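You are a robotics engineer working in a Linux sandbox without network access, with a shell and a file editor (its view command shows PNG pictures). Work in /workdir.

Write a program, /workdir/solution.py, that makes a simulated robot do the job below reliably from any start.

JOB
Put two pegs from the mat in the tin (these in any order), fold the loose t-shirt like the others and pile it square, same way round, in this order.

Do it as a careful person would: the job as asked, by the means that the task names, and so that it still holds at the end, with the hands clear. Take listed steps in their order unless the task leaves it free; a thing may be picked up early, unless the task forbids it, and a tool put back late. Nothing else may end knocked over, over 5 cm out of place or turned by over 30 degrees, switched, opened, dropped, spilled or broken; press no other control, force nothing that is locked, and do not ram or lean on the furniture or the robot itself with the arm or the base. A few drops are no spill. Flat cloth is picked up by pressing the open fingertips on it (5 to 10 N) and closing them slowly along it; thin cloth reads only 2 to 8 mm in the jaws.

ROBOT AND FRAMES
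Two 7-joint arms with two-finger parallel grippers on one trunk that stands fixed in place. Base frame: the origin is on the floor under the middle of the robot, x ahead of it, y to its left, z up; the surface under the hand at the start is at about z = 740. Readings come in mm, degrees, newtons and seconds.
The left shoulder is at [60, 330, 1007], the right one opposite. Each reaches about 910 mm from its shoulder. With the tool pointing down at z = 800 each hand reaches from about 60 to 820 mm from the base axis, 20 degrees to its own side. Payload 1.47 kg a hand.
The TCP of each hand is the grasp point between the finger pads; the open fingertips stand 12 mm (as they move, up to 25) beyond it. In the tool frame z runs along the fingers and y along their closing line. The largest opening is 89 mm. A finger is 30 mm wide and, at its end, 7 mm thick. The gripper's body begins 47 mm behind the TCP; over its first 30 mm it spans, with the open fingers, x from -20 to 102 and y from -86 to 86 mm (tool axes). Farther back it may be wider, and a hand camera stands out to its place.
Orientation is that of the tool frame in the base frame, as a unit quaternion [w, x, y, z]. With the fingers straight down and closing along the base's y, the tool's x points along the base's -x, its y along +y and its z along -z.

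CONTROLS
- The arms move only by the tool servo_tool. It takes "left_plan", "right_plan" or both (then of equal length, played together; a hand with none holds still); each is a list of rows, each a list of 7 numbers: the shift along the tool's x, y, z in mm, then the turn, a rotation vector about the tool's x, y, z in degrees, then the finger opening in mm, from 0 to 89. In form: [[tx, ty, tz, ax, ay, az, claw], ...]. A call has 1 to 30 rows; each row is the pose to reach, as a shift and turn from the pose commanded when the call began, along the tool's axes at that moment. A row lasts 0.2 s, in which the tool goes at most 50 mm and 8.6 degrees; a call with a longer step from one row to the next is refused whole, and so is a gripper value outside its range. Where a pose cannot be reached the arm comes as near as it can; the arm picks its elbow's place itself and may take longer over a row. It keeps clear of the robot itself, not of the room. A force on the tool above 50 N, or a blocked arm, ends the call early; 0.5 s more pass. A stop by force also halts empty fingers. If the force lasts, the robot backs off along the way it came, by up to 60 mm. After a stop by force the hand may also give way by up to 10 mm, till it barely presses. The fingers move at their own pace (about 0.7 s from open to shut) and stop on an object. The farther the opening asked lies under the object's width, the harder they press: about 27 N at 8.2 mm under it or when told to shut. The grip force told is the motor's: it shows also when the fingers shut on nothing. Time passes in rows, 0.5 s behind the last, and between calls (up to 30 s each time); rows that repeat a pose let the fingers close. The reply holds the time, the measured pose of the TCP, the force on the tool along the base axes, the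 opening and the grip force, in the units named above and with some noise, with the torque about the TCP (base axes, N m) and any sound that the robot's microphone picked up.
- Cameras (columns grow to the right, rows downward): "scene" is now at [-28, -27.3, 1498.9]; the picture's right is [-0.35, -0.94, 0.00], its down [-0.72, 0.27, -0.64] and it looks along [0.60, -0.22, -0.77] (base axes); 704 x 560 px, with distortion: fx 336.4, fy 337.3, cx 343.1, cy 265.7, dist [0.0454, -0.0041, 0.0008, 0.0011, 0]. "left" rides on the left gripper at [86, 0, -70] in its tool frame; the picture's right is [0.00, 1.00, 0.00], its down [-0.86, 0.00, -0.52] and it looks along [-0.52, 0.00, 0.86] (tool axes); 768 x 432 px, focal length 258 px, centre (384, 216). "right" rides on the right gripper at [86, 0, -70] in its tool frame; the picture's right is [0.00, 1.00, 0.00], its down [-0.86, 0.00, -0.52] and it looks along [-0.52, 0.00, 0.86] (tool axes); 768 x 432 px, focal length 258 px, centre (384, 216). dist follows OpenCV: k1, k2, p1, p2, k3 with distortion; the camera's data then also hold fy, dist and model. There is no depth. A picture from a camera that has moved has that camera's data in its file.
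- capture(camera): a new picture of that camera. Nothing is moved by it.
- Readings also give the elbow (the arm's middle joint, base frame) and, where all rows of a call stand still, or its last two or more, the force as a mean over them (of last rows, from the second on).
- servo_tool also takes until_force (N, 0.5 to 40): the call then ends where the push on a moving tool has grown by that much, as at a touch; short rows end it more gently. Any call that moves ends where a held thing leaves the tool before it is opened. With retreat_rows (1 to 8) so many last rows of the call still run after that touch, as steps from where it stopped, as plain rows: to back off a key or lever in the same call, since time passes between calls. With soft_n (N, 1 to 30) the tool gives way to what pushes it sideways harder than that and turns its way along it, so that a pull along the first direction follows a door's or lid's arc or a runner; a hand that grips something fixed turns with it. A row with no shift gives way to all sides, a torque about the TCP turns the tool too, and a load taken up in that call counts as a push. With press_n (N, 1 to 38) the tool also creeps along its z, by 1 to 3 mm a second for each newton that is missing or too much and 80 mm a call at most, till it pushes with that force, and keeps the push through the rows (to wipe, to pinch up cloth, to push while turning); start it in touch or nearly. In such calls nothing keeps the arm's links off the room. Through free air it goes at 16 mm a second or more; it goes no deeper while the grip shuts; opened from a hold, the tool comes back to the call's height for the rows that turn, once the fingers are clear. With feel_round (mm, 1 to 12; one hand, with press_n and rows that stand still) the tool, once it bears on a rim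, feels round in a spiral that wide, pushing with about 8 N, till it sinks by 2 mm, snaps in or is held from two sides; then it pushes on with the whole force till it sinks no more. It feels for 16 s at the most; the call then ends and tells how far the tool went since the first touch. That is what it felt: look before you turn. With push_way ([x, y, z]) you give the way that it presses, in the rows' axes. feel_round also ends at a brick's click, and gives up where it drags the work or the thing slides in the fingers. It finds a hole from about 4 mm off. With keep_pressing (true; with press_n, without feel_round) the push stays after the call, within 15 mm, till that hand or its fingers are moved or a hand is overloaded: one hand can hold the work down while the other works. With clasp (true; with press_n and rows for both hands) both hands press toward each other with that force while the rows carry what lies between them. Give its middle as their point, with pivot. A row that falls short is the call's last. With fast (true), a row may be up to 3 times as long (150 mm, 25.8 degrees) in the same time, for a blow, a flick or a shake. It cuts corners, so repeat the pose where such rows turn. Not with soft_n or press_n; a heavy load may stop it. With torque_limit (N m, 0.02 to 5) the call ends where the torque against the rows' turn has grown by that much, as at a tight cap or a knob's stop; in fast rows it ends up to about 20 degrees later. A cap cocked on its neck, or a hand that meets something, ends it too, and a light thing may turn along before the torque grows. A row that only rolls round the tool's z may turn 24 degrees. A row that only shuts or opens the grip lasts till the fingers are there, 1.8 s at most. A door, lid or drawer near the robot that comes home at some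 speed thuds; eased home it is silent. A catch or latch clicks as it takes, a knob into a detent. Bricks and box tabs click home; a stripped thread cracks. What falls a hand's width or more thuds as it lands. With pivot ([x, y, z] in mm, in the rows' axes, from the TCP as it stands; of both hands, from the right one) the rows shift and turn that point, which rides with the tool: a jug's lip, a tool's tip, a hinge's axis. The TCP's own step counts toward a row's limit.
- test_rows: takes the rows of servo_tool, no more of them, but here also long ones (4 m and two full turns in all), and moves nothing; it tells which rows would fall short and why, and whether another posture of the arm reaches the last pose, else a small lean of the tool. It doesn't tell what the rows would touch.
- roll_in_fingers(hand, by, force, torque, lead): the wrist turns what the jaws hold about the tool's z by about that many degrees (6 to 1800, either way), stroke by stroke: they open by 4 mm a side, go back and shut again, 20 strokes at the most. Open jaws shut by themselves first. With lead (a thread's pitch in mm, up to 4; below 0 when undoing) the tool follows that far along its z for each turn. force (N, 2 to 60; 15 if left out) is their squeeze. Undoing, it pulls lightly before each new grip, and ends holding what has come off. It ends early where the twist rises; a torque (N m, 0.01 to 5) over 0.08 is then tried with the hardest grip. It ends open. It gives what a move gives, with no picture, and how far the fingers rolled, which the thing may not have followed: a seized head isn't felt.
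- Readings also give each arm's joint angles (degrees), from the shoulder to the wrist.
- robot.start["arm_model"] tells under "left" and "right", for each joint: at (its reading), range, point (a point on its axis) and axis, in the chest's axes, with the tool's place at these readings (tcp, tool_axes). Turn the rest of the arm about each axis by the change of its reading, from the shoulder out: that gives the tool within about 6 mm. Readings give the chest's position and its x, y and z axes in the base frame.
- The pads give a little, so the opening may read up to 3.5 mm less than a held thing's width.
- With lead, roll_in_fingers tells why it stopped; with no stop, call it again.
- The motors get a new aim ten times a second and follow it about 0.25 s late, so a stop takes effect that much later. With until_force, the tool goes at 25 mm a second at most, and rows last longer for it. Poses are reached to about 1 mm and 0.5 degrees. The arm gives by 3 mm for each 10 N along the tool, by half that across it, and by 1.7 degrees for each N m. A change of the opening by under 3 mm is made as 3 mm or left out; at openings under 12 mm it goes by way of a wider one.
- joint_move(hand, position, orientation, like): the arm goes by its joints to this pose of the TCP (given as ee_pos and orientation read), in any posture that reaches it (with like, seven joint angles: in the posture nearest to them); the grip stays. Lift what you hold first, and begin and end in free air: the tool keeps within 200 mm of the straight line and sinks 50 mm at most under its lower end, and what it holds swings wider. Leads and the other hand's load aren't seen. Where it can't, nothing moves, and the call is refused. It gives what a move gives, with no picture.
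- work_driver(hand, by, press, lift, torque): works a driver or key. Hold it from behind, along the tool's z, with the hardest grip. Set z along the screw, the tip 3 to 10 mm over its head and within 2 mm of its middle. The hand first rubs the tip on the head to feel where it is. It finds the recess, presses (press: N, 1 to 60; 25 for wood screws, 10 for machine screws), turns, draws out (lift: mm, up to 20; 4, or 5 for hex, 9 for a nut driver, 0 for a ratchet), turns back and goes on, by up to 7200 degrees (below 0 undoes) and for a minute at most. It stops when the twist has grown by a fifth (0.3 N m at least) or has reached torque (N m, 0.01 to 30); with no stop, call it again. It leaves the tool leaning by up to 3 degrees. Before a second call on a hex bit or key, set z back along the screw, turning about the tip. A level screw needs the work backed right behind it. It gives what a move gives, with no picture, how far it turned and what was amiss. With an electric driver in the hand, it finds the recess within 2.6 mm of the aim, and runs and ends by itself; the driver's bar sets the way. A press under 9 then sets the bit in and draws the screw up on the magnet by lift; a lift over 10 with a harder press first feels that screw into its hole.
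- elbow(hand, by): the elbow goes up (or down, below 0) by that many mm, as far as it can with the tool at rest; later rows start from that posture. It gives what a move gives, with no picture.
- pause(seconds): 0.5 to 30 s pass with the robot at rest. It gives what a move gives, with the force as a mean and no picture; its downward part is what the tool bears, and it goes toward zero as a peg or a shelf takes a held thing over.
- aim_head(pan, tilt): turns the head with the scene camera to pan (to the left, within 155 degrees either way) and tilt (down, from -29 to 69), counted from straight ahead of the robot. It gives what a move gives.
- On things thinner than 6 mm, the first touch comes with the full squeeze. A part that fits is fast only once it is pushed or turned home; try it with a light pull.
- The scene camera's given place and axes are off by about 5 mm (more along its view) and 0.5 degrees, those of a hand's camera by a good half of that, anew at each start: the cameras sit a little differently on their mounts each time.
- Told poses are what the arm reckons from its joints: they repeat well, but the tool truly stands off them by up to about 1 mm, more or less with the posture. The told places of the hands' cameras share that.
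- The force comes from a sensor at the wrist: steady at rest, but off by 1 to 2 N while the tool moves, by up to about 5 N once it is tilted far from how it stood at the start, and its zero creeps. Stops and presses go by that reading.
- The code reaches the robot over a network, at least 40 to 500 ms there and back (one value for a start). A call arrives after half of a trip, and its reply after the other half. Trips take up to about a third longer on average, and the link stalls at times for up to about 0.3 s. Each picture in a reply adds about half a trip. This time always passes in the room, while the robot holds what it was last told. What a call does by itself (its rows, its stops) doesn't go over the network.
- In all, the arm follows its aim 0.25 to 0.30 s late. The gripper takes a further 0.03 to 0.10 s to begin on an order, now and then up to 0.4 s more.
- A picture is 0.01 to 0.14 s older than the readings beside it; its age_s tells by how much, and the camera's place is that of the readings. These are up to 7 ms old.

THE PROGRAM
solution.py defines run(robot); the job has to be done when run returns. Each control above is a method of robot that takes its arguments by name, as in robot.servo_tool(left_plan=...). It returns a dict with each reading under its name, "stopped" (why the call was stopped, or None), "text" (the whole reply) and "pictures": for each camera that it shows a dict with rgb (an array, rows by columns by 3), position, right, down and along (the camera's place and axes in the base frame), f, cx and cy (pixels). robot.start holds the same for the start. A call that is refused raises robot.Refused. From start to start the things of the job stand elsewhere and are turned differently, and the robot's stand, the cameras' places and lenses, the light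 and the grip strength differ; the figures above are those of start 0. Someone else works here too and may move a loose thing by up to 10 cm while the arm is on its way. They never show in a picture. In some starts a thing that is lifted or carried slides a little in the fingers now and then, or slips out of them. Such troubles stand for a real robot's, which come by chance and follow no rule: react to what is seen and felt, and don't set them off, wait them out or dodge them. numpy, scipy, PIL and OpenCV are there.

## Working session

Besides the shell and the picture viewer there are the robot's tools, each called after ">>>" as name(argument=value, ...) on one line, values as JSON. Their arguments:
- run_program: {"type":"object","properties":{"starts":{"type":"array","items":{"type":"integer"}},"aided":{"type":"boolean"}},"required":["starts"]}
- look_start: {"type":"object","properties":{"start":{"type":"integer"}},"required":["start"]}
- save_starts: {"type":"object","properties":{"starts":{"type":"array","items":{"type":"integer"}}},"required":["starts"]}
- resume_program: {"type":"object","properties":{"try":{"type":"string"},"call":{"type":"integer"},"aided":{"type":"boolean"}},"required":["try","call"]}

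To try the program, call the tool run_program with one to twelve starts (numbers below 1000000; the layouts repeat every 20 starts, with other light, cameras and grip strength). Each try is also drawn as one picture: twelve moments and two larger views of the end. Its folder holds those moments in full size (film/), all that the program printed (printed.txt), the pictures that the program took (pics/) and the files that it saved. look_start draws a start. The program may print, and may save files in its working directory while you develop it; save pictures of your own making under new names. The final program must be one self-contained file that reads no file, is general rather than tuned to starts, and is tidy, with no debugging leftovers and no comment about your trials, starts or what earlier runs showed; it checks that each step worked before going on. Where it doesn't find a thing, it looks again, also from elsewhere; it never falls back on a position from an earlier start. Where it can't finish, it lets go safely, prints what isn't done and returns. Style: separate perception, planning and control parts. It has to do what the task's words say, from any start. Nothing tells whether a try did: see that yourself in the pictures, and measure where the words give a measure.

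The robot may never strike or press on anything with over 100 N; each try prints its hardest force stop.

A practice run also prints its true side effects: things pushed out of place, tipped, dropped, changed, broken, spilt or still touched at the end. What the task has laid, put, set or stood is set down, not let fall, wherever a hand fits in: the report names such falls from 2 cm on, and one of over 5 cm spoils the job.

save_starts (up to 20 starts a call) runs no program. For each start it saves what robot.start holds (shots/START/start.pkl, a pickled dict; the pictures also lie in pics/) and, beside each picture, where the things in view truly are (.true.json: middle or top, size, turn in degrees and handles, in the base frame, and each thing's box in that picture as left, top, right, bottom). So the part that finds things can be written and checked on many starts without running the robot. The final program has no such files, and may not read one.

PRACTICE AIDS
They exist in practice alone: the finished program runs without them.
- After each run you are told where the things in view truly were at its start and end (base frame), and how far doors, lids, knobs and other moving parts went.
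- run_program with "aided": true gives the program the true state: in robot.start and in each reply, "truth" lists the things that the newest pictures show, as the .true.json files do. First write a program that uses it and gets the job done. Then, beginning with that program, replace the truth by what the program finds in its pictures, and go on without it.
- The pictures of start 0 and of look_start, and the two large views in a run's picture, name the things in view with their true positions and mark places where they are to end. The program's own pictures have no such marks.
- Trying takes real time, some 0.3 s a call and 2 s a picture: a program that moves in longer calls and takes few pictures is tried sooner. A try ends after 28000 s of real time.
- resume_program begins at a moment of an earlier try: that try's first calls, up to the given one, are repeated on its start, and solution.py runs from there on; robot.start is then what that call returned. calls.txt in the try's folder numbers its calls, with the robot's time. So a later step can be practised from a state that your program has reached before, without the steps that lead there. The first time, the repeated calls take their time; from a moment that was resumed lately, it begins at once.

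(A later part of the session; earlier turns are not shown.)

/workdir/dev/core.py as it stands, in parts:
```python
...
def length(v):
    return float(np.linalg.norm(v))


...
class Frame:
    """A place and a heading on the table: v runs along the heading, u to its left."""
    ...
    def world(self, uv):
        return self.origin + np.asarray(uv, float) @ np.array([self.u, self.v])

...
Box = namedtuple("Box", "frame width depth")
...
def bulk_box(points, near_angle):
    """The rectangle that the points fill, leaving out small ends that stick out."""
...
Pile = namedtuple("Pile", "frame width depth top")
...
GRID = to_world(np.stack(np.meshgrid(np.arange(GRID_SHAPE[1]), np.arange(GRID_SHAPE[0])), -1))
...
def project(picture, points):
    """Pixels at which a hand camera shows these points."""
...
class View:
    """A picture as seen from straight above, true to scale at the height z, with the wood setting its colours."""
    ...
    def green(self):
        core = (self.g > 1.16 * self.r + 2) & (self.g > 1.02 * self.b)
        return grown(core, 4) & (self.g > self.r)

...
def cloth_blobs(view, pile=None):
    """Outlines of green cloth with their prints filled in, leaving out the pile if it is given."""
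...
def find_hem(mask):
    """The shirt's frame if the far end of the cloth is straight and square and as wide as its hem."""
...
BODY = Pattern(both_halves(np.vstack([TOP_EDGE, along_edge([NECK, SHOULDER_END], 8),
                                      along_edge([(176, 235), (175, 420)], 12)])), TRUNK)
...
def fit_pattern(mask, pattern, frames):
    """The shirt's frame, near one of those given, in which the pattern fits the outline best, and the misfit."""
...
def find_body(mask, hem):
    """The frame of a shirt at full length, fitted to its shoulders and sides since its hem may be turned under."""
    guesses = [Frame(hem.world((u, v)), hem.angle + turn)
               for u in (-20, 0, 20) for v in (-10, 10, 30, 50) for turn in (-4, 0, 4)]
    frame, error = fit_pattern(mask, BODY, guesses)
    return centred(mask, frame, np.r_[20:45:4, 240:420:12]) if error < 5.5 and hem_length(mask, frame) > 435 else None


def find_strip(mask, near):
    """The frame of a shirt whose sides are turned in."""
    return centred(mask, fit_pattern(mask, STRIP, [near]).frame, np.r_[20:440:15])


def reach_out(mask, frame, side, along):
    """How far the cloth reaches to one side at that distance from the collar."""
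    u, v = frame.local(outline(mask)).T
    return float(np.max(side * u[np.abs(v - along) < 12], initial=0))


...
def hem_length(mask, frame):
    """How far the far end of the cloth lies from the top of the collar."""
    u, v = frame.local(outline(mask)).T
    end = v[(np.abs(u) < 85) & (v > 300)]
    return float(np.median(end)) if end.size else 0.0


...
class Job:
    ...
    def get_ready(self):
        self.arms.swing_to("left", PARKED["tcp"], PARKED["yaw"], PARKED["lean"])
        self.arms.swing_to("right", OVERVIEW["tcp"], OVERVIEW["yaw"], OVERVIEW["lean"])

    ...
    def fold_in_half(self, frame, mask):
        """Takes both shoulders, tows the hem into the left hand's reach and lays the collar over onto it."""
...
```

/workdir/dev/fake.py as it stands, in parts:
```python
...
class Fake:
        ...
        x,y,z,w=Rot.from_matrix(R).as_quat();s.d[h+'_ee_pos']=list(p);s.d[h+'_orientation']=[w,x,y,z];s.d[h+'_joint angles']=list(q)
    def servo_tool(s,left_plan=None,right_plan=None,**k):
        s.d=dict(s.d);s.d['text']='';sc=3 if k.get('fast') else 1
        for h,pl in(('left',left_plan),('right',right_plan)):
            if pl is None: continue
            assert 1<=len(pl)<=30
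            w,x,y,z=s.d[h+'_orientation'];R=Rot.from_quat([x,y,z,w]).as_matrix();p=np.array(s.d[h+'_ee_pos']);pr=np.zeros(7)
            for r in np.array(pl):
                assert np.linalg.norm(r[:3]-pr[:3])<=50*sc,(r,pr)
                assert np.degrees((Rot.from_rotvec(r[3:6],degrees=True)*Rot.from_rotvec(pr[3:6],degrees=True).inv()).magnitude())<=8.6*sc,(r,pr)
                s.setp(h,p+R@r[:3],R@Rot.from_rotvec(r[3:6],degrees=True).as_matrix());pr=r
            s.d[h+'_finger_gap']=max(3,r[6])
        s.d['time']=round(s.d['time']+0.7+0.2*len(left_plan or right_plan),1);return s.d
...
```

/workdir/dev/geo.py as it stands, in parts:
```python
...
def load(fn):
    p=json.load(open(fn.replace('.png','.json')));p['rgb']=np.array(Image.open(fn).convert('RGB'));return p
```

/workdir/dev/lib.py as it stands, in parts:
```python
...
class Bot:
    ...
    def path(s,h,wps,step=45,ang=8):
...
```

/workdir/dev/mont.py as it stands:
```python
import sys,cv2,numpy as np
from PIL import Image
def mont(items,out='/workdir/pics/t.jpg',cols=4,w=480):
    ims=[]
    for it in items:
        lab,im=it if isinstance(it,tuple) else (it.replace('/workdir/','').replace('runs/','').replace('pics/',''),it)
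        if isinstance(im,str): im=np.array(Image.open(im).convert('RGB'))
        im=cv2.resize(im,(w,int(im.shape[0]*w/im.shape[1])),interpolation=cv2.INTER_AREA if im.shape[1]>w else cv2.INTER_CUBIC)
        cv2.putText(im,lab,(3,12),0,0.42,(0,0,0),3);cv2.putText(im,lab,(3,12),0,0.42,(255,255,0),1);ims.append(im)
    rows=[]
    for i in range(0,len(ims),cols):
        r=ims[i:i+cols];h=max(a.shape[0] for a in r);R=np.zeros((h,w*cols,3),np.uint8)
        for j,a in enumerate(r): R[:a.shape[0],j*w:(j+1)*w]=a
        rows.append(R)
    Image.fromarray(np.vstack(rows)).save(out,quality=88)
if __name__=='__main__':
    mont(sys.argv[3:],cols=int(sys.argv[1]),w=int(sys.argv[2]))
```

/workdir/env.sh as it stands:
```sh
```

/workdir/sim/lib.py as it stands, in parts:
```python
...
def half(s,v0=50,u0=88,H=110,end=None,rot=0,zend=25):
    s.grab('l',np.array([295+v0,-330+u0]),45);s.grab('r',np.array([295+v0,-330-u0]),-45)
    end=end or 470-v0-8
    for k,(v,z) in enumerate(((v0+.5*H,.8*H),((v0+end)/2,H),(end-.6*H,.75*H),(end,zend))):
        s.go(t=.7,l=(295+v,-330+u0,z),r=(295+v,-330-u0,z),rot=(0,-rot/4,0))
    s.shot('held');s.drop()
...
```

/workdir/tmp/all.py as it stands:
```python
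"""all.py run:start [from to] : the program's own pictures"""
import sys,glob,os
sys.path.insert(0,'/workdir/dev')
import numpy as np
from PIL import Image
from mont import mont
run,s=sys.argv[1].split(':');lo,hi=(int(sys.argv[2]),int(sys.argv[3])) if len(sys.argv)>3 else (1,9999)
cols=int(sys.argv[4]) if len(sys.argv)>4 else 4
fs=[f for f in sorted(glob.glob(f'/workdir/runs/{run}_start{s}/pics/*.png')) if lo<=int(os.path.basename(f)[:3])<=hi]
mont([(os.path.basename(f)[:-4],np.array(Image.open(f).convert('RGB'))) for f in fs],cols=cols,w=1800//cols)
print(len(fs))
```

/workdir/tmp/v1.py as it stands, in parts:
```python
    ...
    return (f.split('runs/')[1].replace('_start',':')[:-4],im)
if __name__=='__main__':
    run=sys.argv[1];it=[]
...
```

```bash
cd /workdir; . ./env.sh; sed -n 60,90p dev/lib.py; cat > tmp/rep.py <<'EOF'
import sys,os
sys.path[:0]=['/workdir/dev']
import numpy as np,fake,core
from core import *
from geo import load
np.set_printoptions(suppress=True,linewidth=200)
class F(fake.Fake):
    def servo_tool(s,**k):
        d=super().servo_tool(**k)
        print('   call',len(k.get('left_plan') or k.get('right_plan')),'L',np.round(d['left_ee_pos']),np.round(d['left_joint angles']),'R',np.round(d['right_ee_pos']),np.round(d['right_joint angles']),d['text'].replace('\n',' | '));d['text']='';return d
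def case(s,n,pile,tin):
    p=load(f'/workdir/runs/028_start{s}/pics/{n}_right.png')
    job=Job(F(1));job.get_ready();job.pile=Pile(Frame(pile,0),210,234,789);job.tin=Box(Frame(tin,0),122,122)
    view=View(p,746);mask=cloth_blobs(view,job.pile)[0];b=bulk_box(GRID[mask],0)
    fr=find_strip(mask,Frame(b.frame.world((0,-b.depth/2)),b.frame.angle))
    print(s,n,fr.origin.round(),round(fr.angle,1),'len',hem_length(mask,fr))
    job.arms.press=(lambda old:lambda *a:old(*a))(job.arms.press)
    job.look_at_shirt=lambda *a:(view,mask)
    try: job.fold_in_half(fr,mask)
    except Mishap as m: print(m)
if __name__=='__main__':
    print(F(1).A['right'].rng)
    for n in ('125','260','416','675'): case(233,n,(565,-768),(591,-110))
    case(222,'137',(530,-815),(626,-103));case(222,'270',(530,-815),(626,-103));case(219,'157',(530,-830),(578,-26))
EOF
python3 tmp/rep.py
```

```text
        for i in range(7):
            pts.append(R@s.pt[i]+t);axs.append(R@s.ax[i])
            Ri=cv2.Rodrigues(s.ax[i]*math.radians(q[i]-s.at[i]))[0]
            t=t+R@(s.pt[i]-Ri@s.pt[i]);R=R@Ri
        return R@s.tcp+t,R@s.R0,np.array(pts),np.array(axs)
    def ik(s,p,R,q0,it=80,ref=None):
        q=np.array(q0,float)
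        for _ in range(it):
            p1,R1,pts,axs=s.fk(q)
            e=np.r_[p-p1,300*cv2.Rodrigues(R@R1.T)[0].ravel()]
            if np.linalg.norm(e)<0.3 and ref is None: break
            J=np.vstack([np.cross(axs,p1-pts).T,300*axs.T])
            Ji=J.T@np.linalg.inv(J@J.T+400*np.eye(6))
            d=np.degrees(Ji@e)
            if ref is not None: d+=(np.eye(7)-np.linalg.pinv(J)@J)@(np.array(ref)-q)*0.3
            q=np.clip(q+d*min(1,15/max(1e-9,abs(d).max())),s.rng[:,0]+2,s.rng[:,1]-2)
        return q,np.linalg.norm(e)
[[-175.  175.]
 [-116.  118.]
 [-175.  175.]
 [  -3.  181.]
 [-175.  175.]
 [ -95.  178.]
 [-175.  175.]]
233 125 [ 287. -381.] 3.5 len 485.3053937621564
   call 5 L [ 297. -319.  843.] [ 62.  49.  11.  67.  -5.  60. -40.] R [ 307. -442.  843.] [-33. -24.   6. 162.   8.  48.  28.] 
   call 3 L [ 297. -319.  773.] [ 64.  54.   7.  69.  -2.  52. -42.] R [ 307. -442.  773.] [-30.  -9.   4. 165.   9.  30.  28.] 
   call 7 L [ 309. -324.  773.] [ 66.  56.   3.  65.   2.  54. -45.] R [ 307. -442.  773.] [-30.  -9.   4. 165.   9.  30.  28.] 
   call 7 L [ 309. -324.  773.] [ 66.  56.   3.  65.   2.  54. -45.] R [ 318. -436.  773.] [-26.  -8.   2. 163.   8.  30.  30.] 
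   call 5 L [ 206. -324.  785.] [ 74.  41.   3.  98.   7.  23. -41.] R [ 214. -449.  785.] [-41. -21. -10. 171.  13.  46.   1.] 
   call 15 L [ 636. -288.  782.] [  37.   74.   22.   55.   26.    3. -103.] R [ 654. -422.  790.] [-18.  41.   4.  89.  20.  57.  34.] 
   call 3 L [ 618. -254.  837.] [  30.   59.   27.   76.   32.   -1. -110.] R [ 654. -438.  861.] [-18.  36.   2.  84.  20.  67.  35.] 
233 260 [ 284. -397.] 4.2 len 477.29054294421303
   call 5 L [ 289. -321.  843.] [ 62.  49.  11.  68.  -5.  60. -39.] R [ 301. -462.  843.] [-35. -23.   4. 161.   6.  48.  25.] 
   call 3 L [ 289. -321.  773.] [ 65.  54.   8.  70.  -3.  52. -41.] R [ 301. -462.  773.] [-33.  -9.   3. 164.   7.  30.  24.] 
   call 7 L [ 302. -326.  773.] [ 67.  56.   3.  66.   2.  54. -44.] R [ 301. -462.  773.] [-33.  -9.   3. 164.   7.  30.  24.] 
   call 7 L [ 302. -326.  773.] [ 67.  56.   3.  66.   2.  54. -44.] R [ 312. -456.  773.] [-30.  -7.   2. 163.   7.  30.  26.] 
   call 5 L [ 212. -326.  785.] [ 73.  41.   3.  97.   7.  23. -41.] R [ 222. -469.  785.] [-42. -16.  -9. 167.  14.  45.  -2.] 
   call 15 L [ 641. -285.  782.] [  37.   75.   22.   55.   26.    4. -103.] R [ 660. -436.  790.] [-19.  43.   4.  85.  19.  59.  33.] 
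   call 3 L [ 623. -251.  837.] [  30.   59.   26.   75.   33.   -1. -110.] R [ 660. -453.  861.] [-20.  38.   2.  81.  19.  68.  34.] 
233 416 [ 304. -355.] -2.6 len 470.0560127484716
   call 6 L [ 333. -289.  843.] [ 64.  46.   1.  72.   4.  59. 125.] R [ 311. -425.  843.] [-32. -26.   9. 163.  11.  47.  36.] 
   call 3 L [ 333. -289.  773.] [ 64.  51.   1.  74.   5.  51. 124.] R [ 311. -425.  773.] [-28. -10.   6. 166.  11.  29.  35.] 
   call 7 L [ 344. -296.  773.] [ 64.  54.   0.  70.   6.  53. 123.] R [ 311. -425.  773.] [-28. -10.   6. 166.  11.  29.  35.] 
   call 7 L [ 344. -296.  773.] [ 64.  54.   0.  70.   6.  53. 123.] R [ 323. -420.  773.] [-23.  -8.   3. 164.  10.  29.  38.] 
   call 5 L [ 199. -283.  785.] [ 75.  34.   2. 109.  11.  18. 128.] R [ 182. -421.  784.] [-41. -21. -11. 172.   8.  53.  11.] 
   call 15 L [ 617. -294.  784.] [41. 71. 14. 56. 26. 11. 79.] R [ 604. -439.  790.] [-21.  34.   4. 101.  21.  54.  36.] 
   call 3 L [ 602. -262.  842.] [37. 55. 16. 75. 32.  8. 73.] R [ 604. -456.  861.] [-21.  28.   1.  97.  20.  63.  37.] 
233 675 [ 297. -405.] 5.4 len 482.0571053956934
   call 5 L [ 303. -339.  843.] [ 63.  55.  11.  57.  -6.  64. -39.] R [ 316. -468.  843.] [-34. -19.   4. 158.   6.  47.  25.] 
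   call 3 L [ 303. -339.  773.] [ 65.  60.   7.  59.  -3.  57. -40.] R [ 316. -468.  773.] [-32.  -6.   3. 161.   6.  30.  24.] 
   call 7 L [ 316. -343.  773.] [ 67.  63.   3.  54.   2.  59. -43.] R [ 316. -468.  773.] [-32.  -6.   3. 161.   6.  30.  24.] 
   call 7 L [ 316. -343.  773.] [ 67.  63.   3.  54.   2.  59. -43.] R [ 328. -462.  773.] [-29.  -4.   2. 159.   7.  30.  26.] 
   call 5 L [ 204. -348.  785.] [ 75.  44.   3.  91.   6.  26. -38.] R [ 215. -479.  785.] [-44. -15. -10. 166.  13.  46.  -5.] 
   call 15 L [ 631. -297.  781.] [  36.   77.   27.   55.   24.   -1. -104.] R [ 652. -437.  790.] [-20.  42.   4.  88.  19.  58.  31.] 
   call 3 L [ 612. -262.  834.] [  27.   62.   34.   77.   29.   -7. -110.] R [ 652. -454.  861.] [-20.  37.   2.  83.  19.  68.  32.] 
222 137 [ 283. -385.] 2.3 len 492.6023668804002
   call 5 L [ 301. -323.  843.] [ 62.  51.  11.  65.  -5.  61. -42.] R [ 301. -453.  843.] [-34. -24.   5. 162.   7.  48.  28.] 
   call 3 L [ 301. -323.  773.] [ 64.  56.   7.  67.  -2.  53. -44.] R [ 301. -453.  773.] [-32. -10.   4. 165.   8.  30.  27.] 
   call 7 L [ 313. -328.  773.] [ 66.  58.   3.  62.   2.  56. -47.] R [ 301. -453.  773.] [-32. -10.   4. 165.   8.  30.  27.] 
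   call 7 L [ 313. -328.  773.] [ 66.  58.   3.  62.   2.  56. -47.] R [ 312. -447.  773.] [-28.  -8.   2. 164.   8.  30.  29.] 
   call 5 L [ 191. -327.  785.] [ 76.  40.   3.  98.   6.  22. -41.] R [ 190. -458.  785.] [-45. -19. -11. 170.   9.  49.   0.] 
   call 15 L [ 621. -300.  782.] [  38.   74.   22.   56.   25.    2. -103.] R [ 629. -440.  790.] [-21.  38.   4.  94.  20.  56.  33.] 
   call 3 L [ 604. -266.  837.] [  31.   59.   27.   77.   31.   -2. -109.] R [ 629. -457.  861.] [-21.  33.   2.  90.  20.  65.  34.] 
222 270 [ 286. -391.] 4.9 len 477.08855980331884
   call 5 L [ 295. -317.  843.] [ 62.  48.  11.  69.  -5.  59. -39.] R [ 303. -456.  843.] [-34. -23.   5. 161.   7.  48.  25.] 
   call 3 L [ 295. -317.  773.] [ 64.  54.   7.  71.  -2.  51. -41.] R [ 303. -456.  773.] [-32.  -9.   3. 164.   7.  30.  25.] 
   call 7 L [ 308. -322.  773.] [ 66.  55.   3.  67.   2.  53. -44.] R [ 303. -456.  773.] [-32.  -9.   3. 164.   7.  30.  25.] 
   call 7 L [ 308. -322.  773.] [ 66.  55.   3.  67.   2.  53. -44.] R [ 314. -450.  773.] [-28.  -8.   2. 163.   7.  30.  27.] 
   call 5 L [ 222. -323.  785.] [ 72.  41.   4.  97.   7.  23. -42.] R [ 227. -463.  785.] [-41. -16.  -9. 167.  15.  45.  -1.] 
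   call 15 L [ 646. -277.  782.] [  36.   74.   22.   56.   26.    3. -103.] R [ 661. -426.  790.] [-18.  43.   4.  86.  20.  58.  33.] 
   call 3 L [ 628. -243.  837.] [  29.   59.   27.   76.   33.   -1. -111.] R [ 661. -443.  861.] [-19.  38.   2.  82.  19.  68.  34.] 
219 157 [ 289. -363.] 3.2 len 490.4508221767063
   call 5 L [ 297. -299.  843.] [ 60.  44.  11.  75.  -4.  57. -42.] R [ 311. -424.  843.] [-31. -25.   9. 162.  10.  48.  31.] 
   call 3 L [ 297. -299.  773.] [ 63.  50.   7.  77.  -2.  49. -43.] R [ 311. -424.  773.] [-28. -10.   6. 166.  10.  29.  31.] 
   call 7 L [ 309. -304.  773.] [ 65.  52.   3.  74.   2.  51. -46.] R [ 311. -424.  773.] [-28. -10.   6. 166.  10.  29.  31.] 
   call 7 L [ 309. -304.  773.] [ 65.  52.   3.  74.   2.  51. -46.] R [ 322. -418.  773.] [-23.  -9.   3. 164.   9.  29.  33.] 
   call 5 L [ 222. -303.  785.] [ 71.  38.   4. 102.   8.  21. -45.] R [ 235. -429.  785.] [-35. -21.  -9. 171.  17.  44.   6.] 
   call 15 L [ 656. -269.  782.] [  35.   74.   21.   55.   27.    4. -106.] R [ 678. -404.  790.] [-15.  45.   3.  82.  20.  59.  37.] 
   call 3 L [ 637. -235.  837.] [  29.   59.   26.   75.   34.   -0. -114.] R [ 678. -421.  861.] [-16.  40.   1.  78.  20.  68.  38.] 
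```

```bash
cd /workdir; . ./env.sh; cat > tmp/calls.py <<'EOF'
import sys,glob,os
run,s=sys.argv[1].split(':');lo,hi=int(sys.argv[2]),int(sys.argv[3])
d=f'/workdir/runs/{run}_start{s}'
pics=[os.path.basename(f)[:-4] for f in sorted(glob.glob(d+'/pics/*.png'))][3:]
k=0;t0=0;cur=0;out=[]
for l in open(d+'/calls.txt'):
    n,t,_,name=l.split()[:4];t=float(t)
    tag=name[0]
    if name=='capture': tag='PIC '+pics[k];cur=int(pics[k][:3]);k+=1
    if lo<=cur<=hi: out.append(f'{n}:{tag} {t-t0:.1f}'+('\n' if name=='capture' else ''))
    t0=t
print(' | '.join(out))
EOF
python3 tmp/calls.py 028:233 118 143;python3 tmp/calls.py 028:233 260 277; python3 tmp/calls.py 028:233 402 428; python3 tmp/calls.py 028:233 675 690; echo; python3 tmp/calls.py 028:222 137 153; python3 tmp/calls.py 028:222 270 282; python3 tmp/calls.py 028:219 157 173; grep -A12 "take_shoulders\|c12[0-9]\]" runs/027_start136/log.txt | grep "c11[5-9]\|c12[0-6]" | cut -c1-230 | sort -u -t'|' -k3; grep -rh -i "out of reach" runs/0*/log.txt | cut -c1-700 | tail -12
```

```text
94:PIC 118_right 0.1
 | 95:s 2.6 | 96:s 1.1 | 97:s 2.8 | 98:s 1.3 | 99:s 2.8 | 100:PIC 125_right 0.1
 | 101:s 1.8 | 102:s 1.3 | 103:s 2.0 | 104:s 2.1 | 105:s 2.2 | 106:s 1.3 | 107:s 1.4 | 108:s 1.5 | 109:s 3.4 | 110:s 3.1 | 111:s 1.7 | 112:s 2.2 | 113:s 2.3 | 114:j 1.1 | 115:PIC 143_right 0.1
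 | 116:s 1.9 | 117:s 1.2 | 118:s 7.3 | 119:s 3.7 | 120:s 3.6
219:PIC 260_right 0.1
 | 220:s 2.7 | 221:s 2.0 | 222:s 2.1 | 223:s 2.0 | 224:s 2.5 | 225:s 2.6 | 226:s 2.3 | 227:s 3.5 | 228:s 3.0 | 229:s 1.7 | 230:s 1.4 | 231:s 2.3 | 232:j 1.2 | 233:j 1.2 | 234:PIC 277_right 0.1
 | 235:s 1.7 | 236:s 1.3 | 237:s 7.9 | 238:s 3.5 | 239:s 2.9
351:PIC 402_right 0.1
 | 352:s 3.1 | 353:s 1.3 | 354:s 2.0 | 355:s 2.7 | 356:s 2.3 | 357:s 2.3 | 358:PIC 409_right 0.1
 | 359:s 2.8 | 360:s 1.3 | 361:s 2.0 | 362:s 2.1 | 363:s 2.3 | 364:s 2.3 | 365:PIC 416_right 0.1
 | 366:s 2.8 | 367:s 2.1 | 368:s 2.0 | 369:s 2.1 | 370:s 2.7 | 371:s 3.8 | 372:s 2.3 | 373:s 3.3 | 374:j 1.0 | 375:j 1.5 | 376:PIC 428_right 0.1
 | 377:s 1.7 | 378:s 1.0 | 379:s 4.7 | 380:s 1.1 | 381:s 1.8 | 382:j 2.0
614:PIC 675_right 0.1
 | 615:s 2.1 | 616:s 1.4 | 617:s 2.6 | 618:s 2.6 | 619:s 2.5 | 620:s 2.7 | 621:s 1.7 | 622:s 3.4 | 623:s 3.2 | 624:s 1.7 | 625:s 2.2 | 626:s 1.9 | 627:j 0.8 | 628:PIC 690_left 0.1


109:PIC 137_right 0.1
 | 110:s 1.8 | 111:s 1.1 | 112:s 2.5 | 113:s 2.0 | 114:s 2.8 | 115:s 1.6 | 116:s 1.3 | 117:s 1.4 | 118:s 4.4 | 119:s 3.0 | 120:s 2.3 | 121:s 2.2 | 122:s 2.1 | 123:PIC 153_right 0.1
 | 124:s 1.6 | 125:s 1.2 | 126:s 7.0 | 127:s 3.6 | 128:s 3.5
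228:PIC 270_right 0.1
 | 229:s 2.1 | 230:s 1.2 | 231:s 2.0 | 232:s 2.0 | 233:s 2.3 | 234:s 4.4 | 235:s 1.9 | 236:s 2.2 | 237:j 1.0 | 238:j 1.3 | 239:PIC 282_right 0.1
 | 240:s 1.6 | 241:s 1.0 | 242:s 4.2 | 243:s 1.2 | 244:s 1.4 | 245:j 2.0
126:PIC 157_right 0.3
 | 127:s 2.3 | 128:s 1.5 | 129:s 2.1 | 130:s 2.8 | 131:s 2.6 | 132:s 4.6 | 133:s 3.0 | 134:s 1.8 | 135:s 2.0 | 136:s 2.4 | 137:s 2.4 | 138:j 1.6 | 139:j 1.4 | 140:PIC 173_right 0.3
 | 141:s 2.5 | 142:s 1.6 | 143:s 12.0 | 144:s 3.7 | 145:s 3.2
[2014|223.7|c120] pinch.press 7 press_n l [311,-304,769] gap 2.3 F [-1.8,1.0,6.7] q [56,53,17,74,-12,50,-39]; 
[2042|225.8|c121]   = left_reach 665.0
[2042|225.8|c121] pinch.press 7 press_n r [325,-433,769] gap 3.4 F [-1.9,-0.8,7.0] q [-36,-7,14,163,11,28,29]; 
[2087|228.2|c122] fold_and_pile.fold_in_half 5 l [225,-303,781] gap 2.3 F [-0.4,0.2,0.0] q [58,40,18,102,-13,21,-30]; r [237,-444,783] gap 2.3 F [0.3,0.4,-0.9] q [-44,-16,-1,168,20,45,0]; 
[2167|232.9|c124] fold_and_pile.fold_in_half 15 l [655,-266,784] gap 2.3 F [-0.3,0.6,0.5] q [28,76,30,58,-10,2,-78]; r [679,-414,790] gap 2.3 F [-0.4,0.3,0.3] q [-23,46,13,81,12,59,41]; 
[2206|235.4|c126] fold_in_half.let_go 3 l [636,-232,838] gap 22.4 F [-0.2,0.8,0.0] q [21,61,31,79,-10,-3,-76]; r [679,-430,860] gap 22.4 F [0.0,0.1,-0.7] q [-24,42,12,77,12,68,42]; 
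[3587|803.9|c498] PRINT Spreading the shirt again: a pose was out of reach
[1343|160.4|c75] spread.lay_by_hem 21 l [235,-220,1128] gap 1.9 F [0.4,-0.1,-0.2] q [82,23,-14,61,6,94,20]; r [244,-510,1113] gap 4.2 F [0.0,0.6,-0.5] q [-88,-30,35,114,5,111,-99];  left hand out of reach, approached as far as the arm can: row 3 (row 3: the arm would meet the other arm; short by 13.0 mm and 2.0 degrees)
[1347|160.4|c76] PRINT Spreading the shirt again: a pose was out of reach
[2587|296.8|c135] spread.lay_stretched 21 l [473,-219,926] gap 2.3 F [0.2,-1.2,0.0] q [74,36,-28,83,17,49,-16]; r [462,-657,927] gap 3.4 F [-0.1,1.9,-0.7] q [-148,-50,89,111,55,74,63];  left hand out of reach, approached as far as the arm can: row 16 (row 16: the arm would meet the other arm; short by 18.0 mm and 2.0 degrees)
[2591|296.8|c136] PRINT Spreading the shirt again: a pose was out of reach
[3303|402.8|c176] spread.lay_stretched 21 l [395,-158,856] gap 2.3 F [0.2,-1.4,0.0] q [48,28,9,100,-7,49,20]; r [394,-654,864] gap 3.0 F [-0.1,1.8,-0.4] q [-147,-62,86,123,66,76,28];  left hand out of reach, approached as far as the arm can: row 18 (row 18: the arm would meet the other arm; short by 9.0 mm and 1.0 degrees)
[3306|402.8|c177] PRINT Spreading the shirt again: a pose was out of reach
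[3431|426.5|c188] spread.lay_by_hem 18 l [287,-217,1255] gap 1.5 F [-0.2,0.3,0.5] q [61,13,8,60,-2,83,28]; r [277,-504,1257] gap 3.4 F [-0.4,0.9,-0.2] q [-126,-28,56,74,12,136,-118];  left hand out of reach, approached as far as the arm can: row 15 (row 15: the arm would meet the other arm; short by 23.0 mm and 1.0 degrees)
[3436|426.5|c189] PRINT Spreading the shirt again: a pose was out of reach
[1170|144.4|c75] spread.lay_by_hem 21 l [236,-215,1239] gap 1.7 F [0.1,0.4,-0.3] q [78,13,-8,61,2,88,26]; r [243,-512,1209] gap 3.3 F [0.1,1.0,0.2] q [-95,-24,39,92,3,126,-106];  left hand out of reach, approached as far as the arm can: row 1 (row 1: the arm would meet the other arm; short by 29.0 mm and 4.0 degrees)
[1175|144.4|c76] PRINT Spreading the shirt again: a pose was out of reach
[40|22.4|c14]  2 l [325,-301,824] gap 19.6 F [-5.1,26.5,3.9] q [65,48,2,72,3,55,129]; r [324,-397,824] gap 19.6 F [5.0,-26.4,-4.4] q [-33,-23,18,164,18,42,35];  left hand out of reach, approached as far as the arm can: row 1 (row 1: the arm would meet the other arm; short by 3.0 mm and 1.0 degrees)
```

```bash
cd /workdir; . ./env.sh; cat > tmp/z.py <<'EOF'
"""z.py cols run:start:pic[:z] ... : rectified zoom on the loose shirt"""
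import sys,glob,os
sys.path.insert(0,'/workdir/dev')
from core import *
from geo import load
from mont import mont
def zoom(p,c,z,half=(200,290),res=1.0):
    xs=np.arange(c[0]+half[1],c[0]-half[1],-res);ys=np.arange(c[1]+half[0],c[1]-half[0],-res)
    Y,X=np.meshgrid(ys,xs);P=np.dstack([X,Y,np.full(X.shape,z)])
    im=cv2.remap(np.ascontiguousarray(p['rgb']),project(p,P).astype(np.float32),None,cv2.INTER_CUBIC)
    v=View(p,z);md=np.median(v.rgb[v.green()][:,1]);im=np.clip((im.astype(float)-md*0.35)*200/md,0,255).astype(np.uint8)
    return im,(lambda q:(int(round((ys[0]-q[1])/res)),int(round((xs[0]-q[0])/res))))
if __name__=='__main__':
    it=[]
    for a in sys.argv[2:]:
        run,s,n,*r=a.split(':');z=float(r[0]) if r else 746
        p=load(f'/workdir/runs/{run}_start{s}/pics/{n}_right.png');v=View(p,z)
        bl=cloth_blobs(v);m=min(bl,key=lambda b:length(GRID[b].mean(0)-((600,-330) if len(r)<2 else (float(r[1]),float(r[2])))));c=GRID[m].mean(0)
        im,px=zoom(p,c,z,(190,290) if not r else (190,200));b=bulk_box(GRID[m],0);print(a,c.round(),'%.0fx%.0f'%b[1:],round(b.frame.angle))
        it.append((a,im))
    cols=int(sys.argv[1]);mont(it,cols=cols,w=1800//cols)
EOF
python3 tmp/z.py 6 028:201:{140,151,157,166,175,193} 028:201:{205,213,225}:752 028:201:223:790:480:-340 028:201:236:799:480:-340; python3 tmp/calls.py 028:201 140 236
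```

```text
028:201:140 [ 426. -365.] 418x332 2
028:201:151 [ 532. -329.] 413x461 0
028:201:157 [ 531. -330.] 412x460 1
028:201:166 [ 519. -346.] 400x452 7
028:201:175 [ 525. -371.] 324x453 7
028:201:193 [ 541. -323.] 195x463 -10
028:201:205:752 [ 546. -337.] 219x228 -10
028:201:213:752 [ 752. -349.] 217x227 -10
028:201:225:752 [ 480. -333.] 224x210 -1
028:201:223:790:480:-340 [ 462. -332.] 204x225 -2
028:201:236:799:480:-340 [ 470. -333.] 250x243 -1
110:PIC 140_right 0.2
 | 111:s 2.9 | 112:s 2.1 | 113:s 2.1 | 114:s 2.2 | 115:s 4.3 | 116:s 5.1 | 117:s 1.7 | 118:s 2.2 | 119:PIC 151_right 0.2
 | 120:s 3.1 | 121:s 1.5 | 122:s 2.1 | 123:s 2.3 | 124:s 2.4 | 125:PIC 157_right 0.2
 | 126:s 2.3 | 127:s 1.4 | 128:s 2.1 | 129:s 2.4 | 130:s 2.3 | 131:s 3.1 | 132:j 1.7 | 133:PIC 166_right 0.3
 | 134:s 2.0 | 135:s 1.3 | 136:s 7.4 | 137:s 2.3 | 138:s 1.6 | 139:s 1.8 | 140:j 1.7 | 141:PIC 175_right 0.2
 | 142:s 2.9 | 143:s 2.1 | 144:s 2.1 | 145:s 2.4 | 146:s 1.6 | 147:s 2.4 | 148:j 1.6 | 149:PIC 184_right 0.2
 | 150:s 1.9 | 151:s 1.3 | 152:s 7.2 | 153:s 3.5 | 154:s 1.7 | 155:s 2.8 | 156:j 1.5 | 157:PIC 193_right 0.3
 | 158:s 2.2 | 159:s 1.3 | 160:s 2.2 | 161:s 2.1 | 162:s 1.9 | 163:s 4.5 | 164:s 1.7 | 165:s 2.3 | 166:j 1.0 | 167:j 1.7 | 168:PIC 205_right 0.2
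 | 169:s 1.7 | 170:s 1.2 | 171:s 4.5 | 172:s 1.2 | 173:s 1.8 | 174:j 1.0 | 175:PIC 213_right 0.3
 | 176:s 2.2 | 177:PIC 215_right 0.2
 | 178:s 2.4 | 179:s 2.1 | 180:s 2.7 | 181:s 5.4 | 182:s 1.4 | 183:s 1.5 | 184:PIC 223_right 0.3
 | 185:s 1.7 | 186:PIC 225_right 0.3
 | 187:s 2.7 | 188:s 1.5 | 189:s 2.3 | 190:s 2.7 | 191:s 3.8 | 192:s 3.4 | 193:s 1.9 | 194:s 2.4 | 195:j 1.6 | 196:PIC 236_right 0.2
 | 197:s 1.8
```

View /workdir/pics/t.jpg

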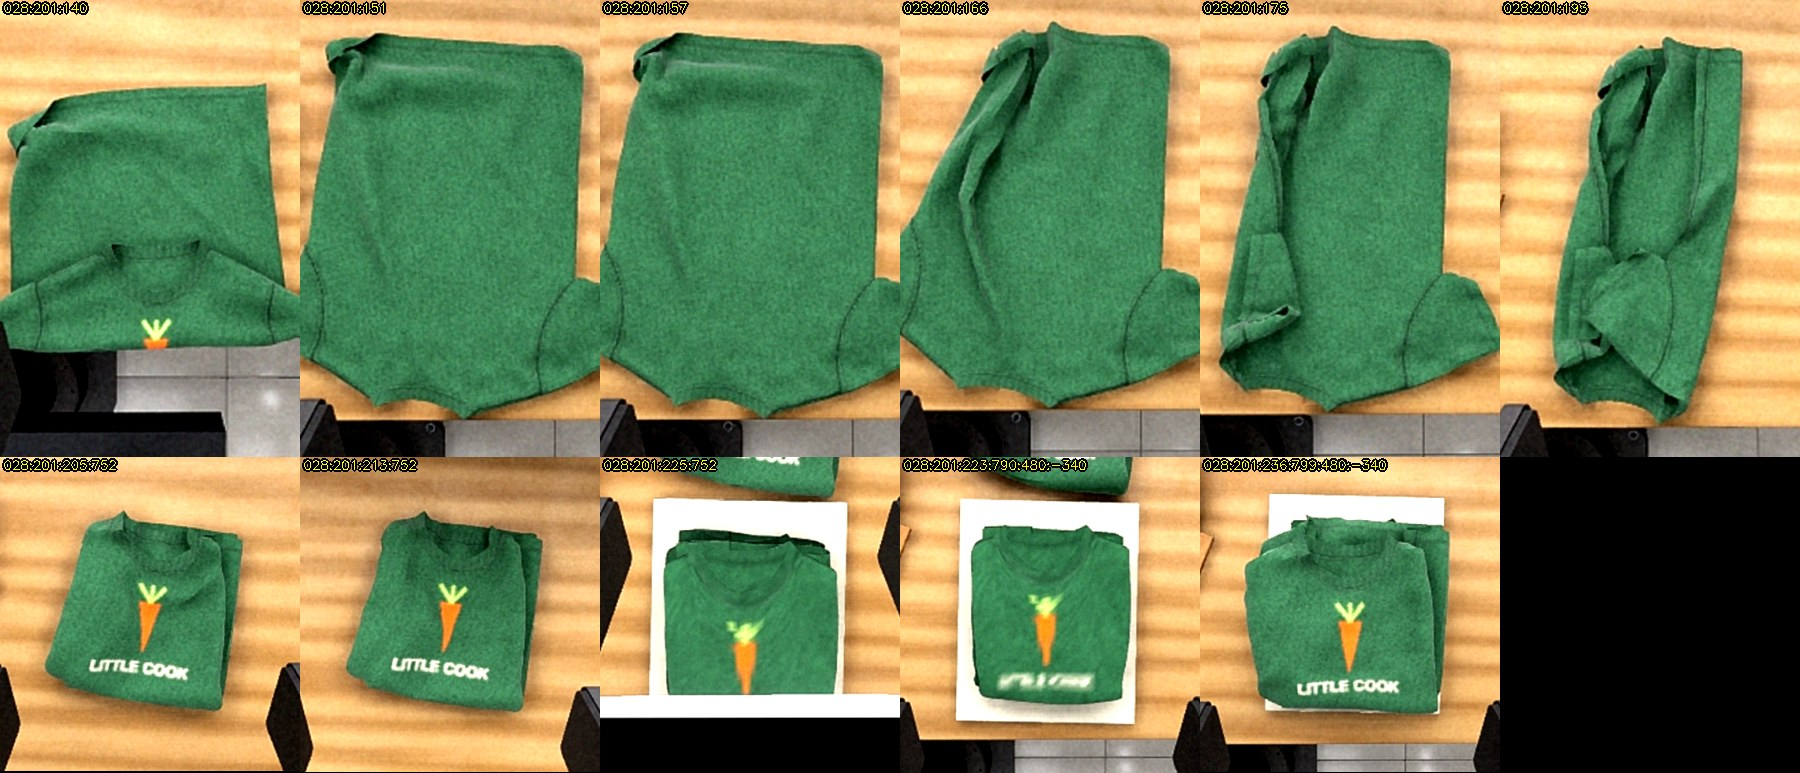

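```bash
cd /workdir; . ./env.sh; cat > tmp/bodies.py <<'EOF'
import sys,glob,os,pickle
sys.path[:0]=['/workdir/dev','/workdir/tmp']
from core import *
from geo import load
from mont import mont
from z import zoom
P={201:(477,-779,-4),205:(496,-807,-11),206:(567,-838,4),208:(512,-803,-15),212:(525,-833,20),215:(550,-792,9),217:(511,-775,14),219:(529,-830,16),222:(530,-815,17),224:(510,-725,14),233:(565,-768,0),238:(466,-759,1)}
it=[];keep=[]
for s,(x,y,a) in P.items():
    pile=Pile(Frame((x,y),a),215,244,790);skip=0
    for f in sorted(glob.glob(f'/workdir/runs/028_start{s}/pics/*_right.png'))[1:]:
        p=load(f)
        if abs(p['position'][2]-1305)>5: continue
        v=View(p,744);bl=cloth_blobs(v,pile)
        if not bl: continue
        m=bl[0];hem=find_hem(m)
        if not hem: continue
        g=[Frame(hem.world((u,vv)),hem.angle+t) for u in(-20,0,20) for vv in(-10,10,30,50) for t in(-4,0,4)]
        fr,err=fit_pattern(m,BODY,g);b=find_body(m,hem)
        if err>8: continue
        fr=b or fr
        print(s,os.path.basename(f)[:3],'ok' if b else '--','err %.1f'%err,'len %.0f'%hem_length(m,fr),'ang %.0f'%fr.angle,[[round(reach_out(m,fr,sd,a)) for a in(130,260,330,400,440)] for sd in(1,-1)])
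        if b: im,px=zoom(p,fr.world((0,240)),744,(280,280));it.append((f'{s} {os.path.basename(f)[:3]} {err:.1f}',im));keep.append((s,f))
mont(it,cols=6,w=300)
EOF
python3 tmp/bodies.py
```

```text
201 151 ok err 4.1 len 476 ang -7 [[193, 169, 163, 158, 175], [260, 168, 161, 157, 155]]
201 157 ok err 4.0 len 476 ang -7 [[192, 168, 163, 161, 164], [264, 169, 162, 157, 154]]
205 079 ok err 3.6 len 486 ang -0 [[260, 171, 169, 169, 169], [214, 174, 169, 167, 169]]
206 089 ok err 3.1 len 487 ang -1 [[225, 172, 169, 169, 169], [245, 171, 171, 168, 169]]
208 078 ok err 2.3 len 483 ang 2 [[218, 173, 172, 171, 171], [198, 172, 172, 172, 173]]
212 092 ok err 5.0 len 481 ang -0 [[244, 165, 167, 165, 165], [216, 170, 167, 163, 161]]
212 295 ok err 3.6 len 486 ang 4 [[215, 173, 170, 169, 167], [202, 168, 170, 176, 176]]
215 079 ok err 2.5 len 486 ang -2 [[202, 173, 172, 171, 170], [219, 175, 173, 168, 170]]
217 085 -- err 7.1 len 422 ang 1 [[223, 176, 175, 172, 167], [265, 177, 175, 172, 0]]
217 097 ok err 2.5 len 494 ang 0 [[266, 176, 173, 173, 173], [254, 176, 175, 171, 174]]
219 081 -- err 7.8 len 426 ang 4 [[187, 172, 172, 173, 149], [247, 175, 174, 169, 0]]
219 104 ok err 3.2 len 487 ang 2 [[224, 175, 171, 168, 167], [256, 173, 170, 169, 170]]
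219 220 ok err 3.6 len 488 ang 4 [[269, 178, 171, 166, 166], [192, 169, 170, 174, 174]]
222 092 ok err 3.6 len 485 ang 2 [[249, 170, 170, 170, 168], [207, 174, 172, 167, 167]]
222 219 -- err 7.3 len 423 ang 3 [[238, 170, 173, 176, 0], [208, 175, 174, 175, 0]]
222 229 ok err 2.6 len 492 ang 4 [[268, 179, 174, 169, 166], [198, 171, 173, 178, 179]]
224 083 ok err 3.0 len 485 ang -1 [[201, 171, 170, 172, 172], [225, 174, 172, 167, 168]]
233 080 ok err 4.5 len 485 ang 1 [[201, 169, 168, 163, 160], [219, 167, 167, 164, 162]]
233 209 -- err 7.8 len 418 ang 3 [[228, 172, 173, 175, 0], [219, 173, 172, 171, 0]]
233 219 ok err 2.6 len 484 ang 2 [[243, 172, 171, 171, 170], [208, 171, 171, 172, 171]]
233 352 -- err 7.1 len 436 ang -8 [[167, 170, 174, 173, 163], [228, 174, 175, 174, 170]]
233 362 ok err 4.5 len 490 ang -4 [[235, 166, 173, 177, 183], [271, 179, 174, 167, 164]]
233 630 ok err 2.9 len 481 ang 3 [[239, 173, 170, 170, 169], [204, 170, 171, 170, 169]]
238 079 ok err 3.0 len 485 ang 0 [[219, 174, 170, 170, 169], [203, 172, 170, 171, 173]]
```

View /workdir/pics/t.jpg

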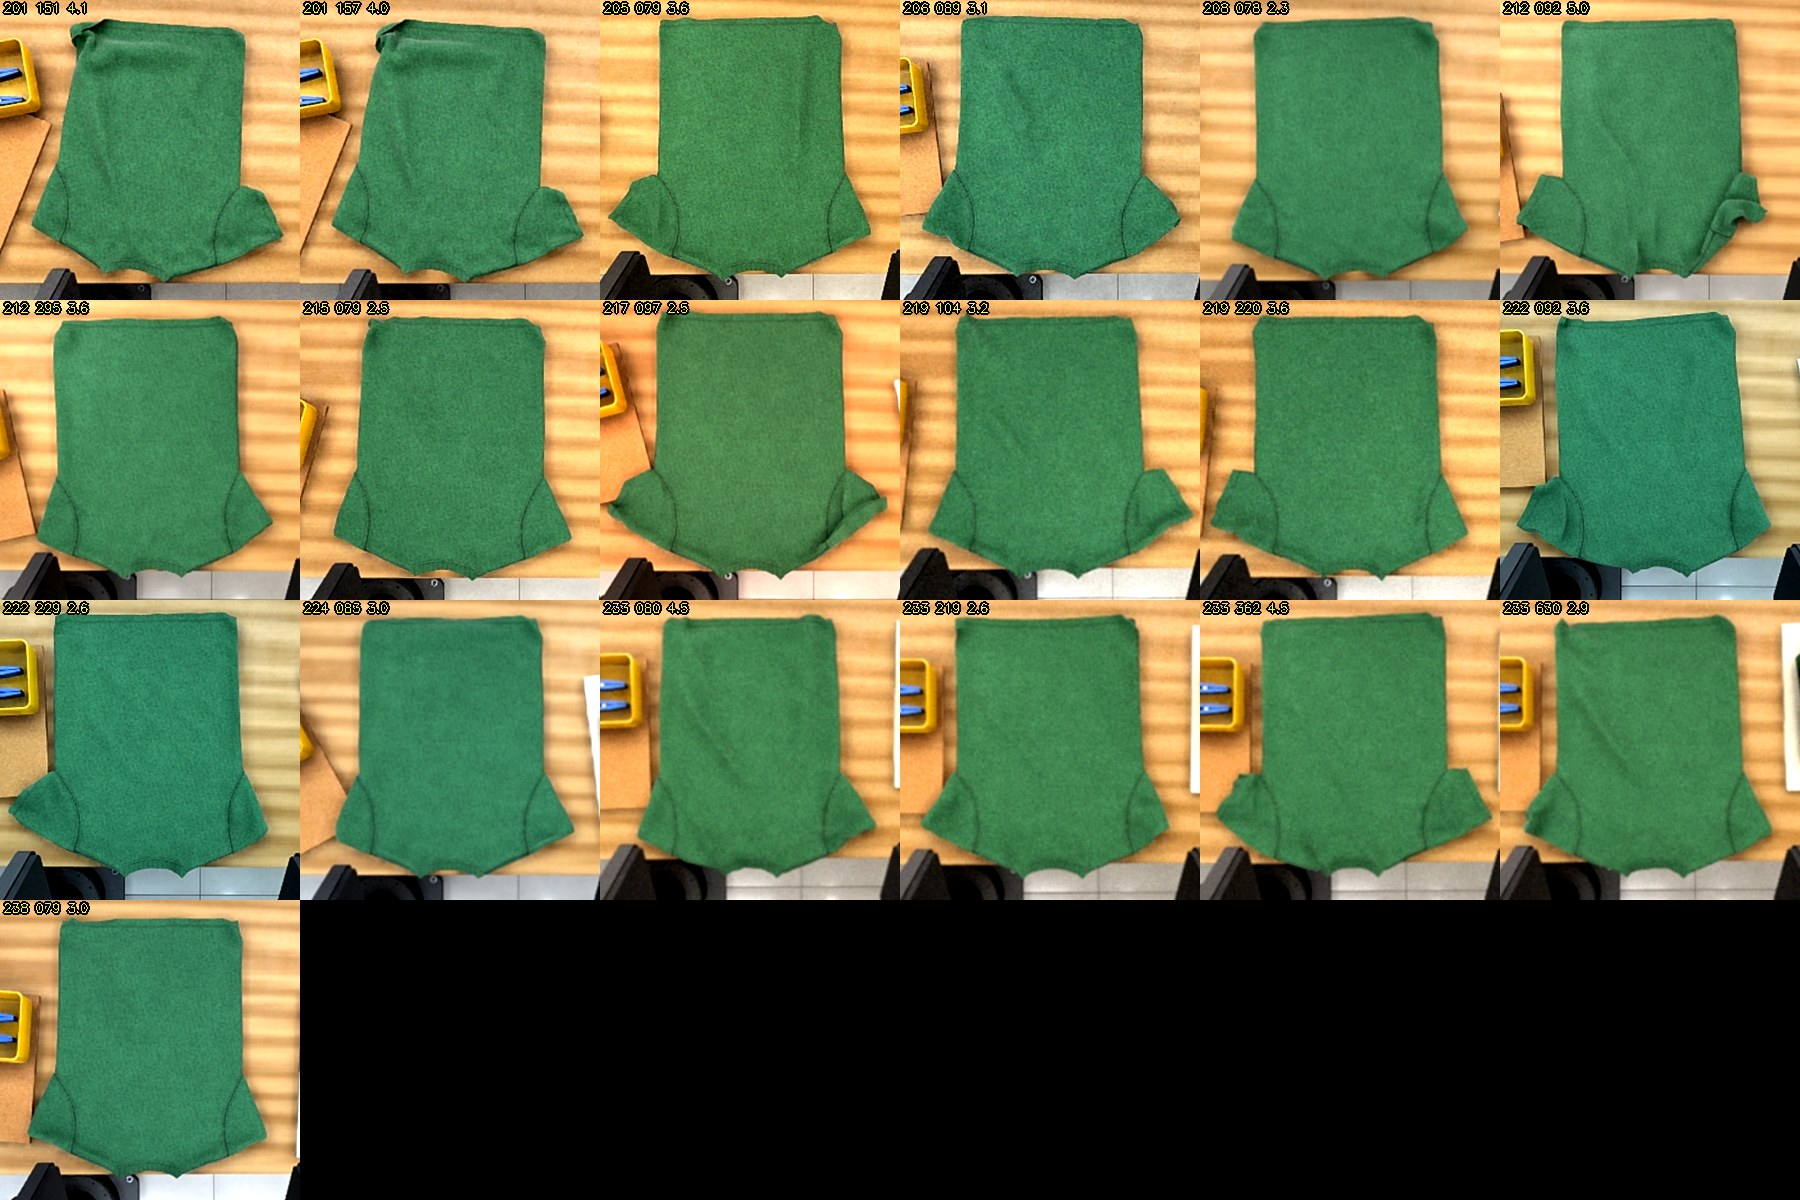

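```bash
cd /workdir; . ./env.sh; for s in 212 205; do ls runs/028_start$s/pics/*_right.png | xargs -n1 basename | cut -c1-3 | tr '\n' ' '; echo; done; python3 tmp/all.py 028:212 60 215 6; cp pics/t.jpg pics/t2.jpg;  python3 tmp/all.py 028:205 60 215 6
```

```text
000 039 042 046 066 080 092 101 111 118 127 136 145 158 166 168 176 178 189 198 207 209 228 239 257 274 285 295 304 312 321 329 341 348 350 359 362 373 381 390 392 
000 039 042 046 067 079 089 096 106 116 125 138 146 149 157 161 172 181 188 197 199 
18
18
```

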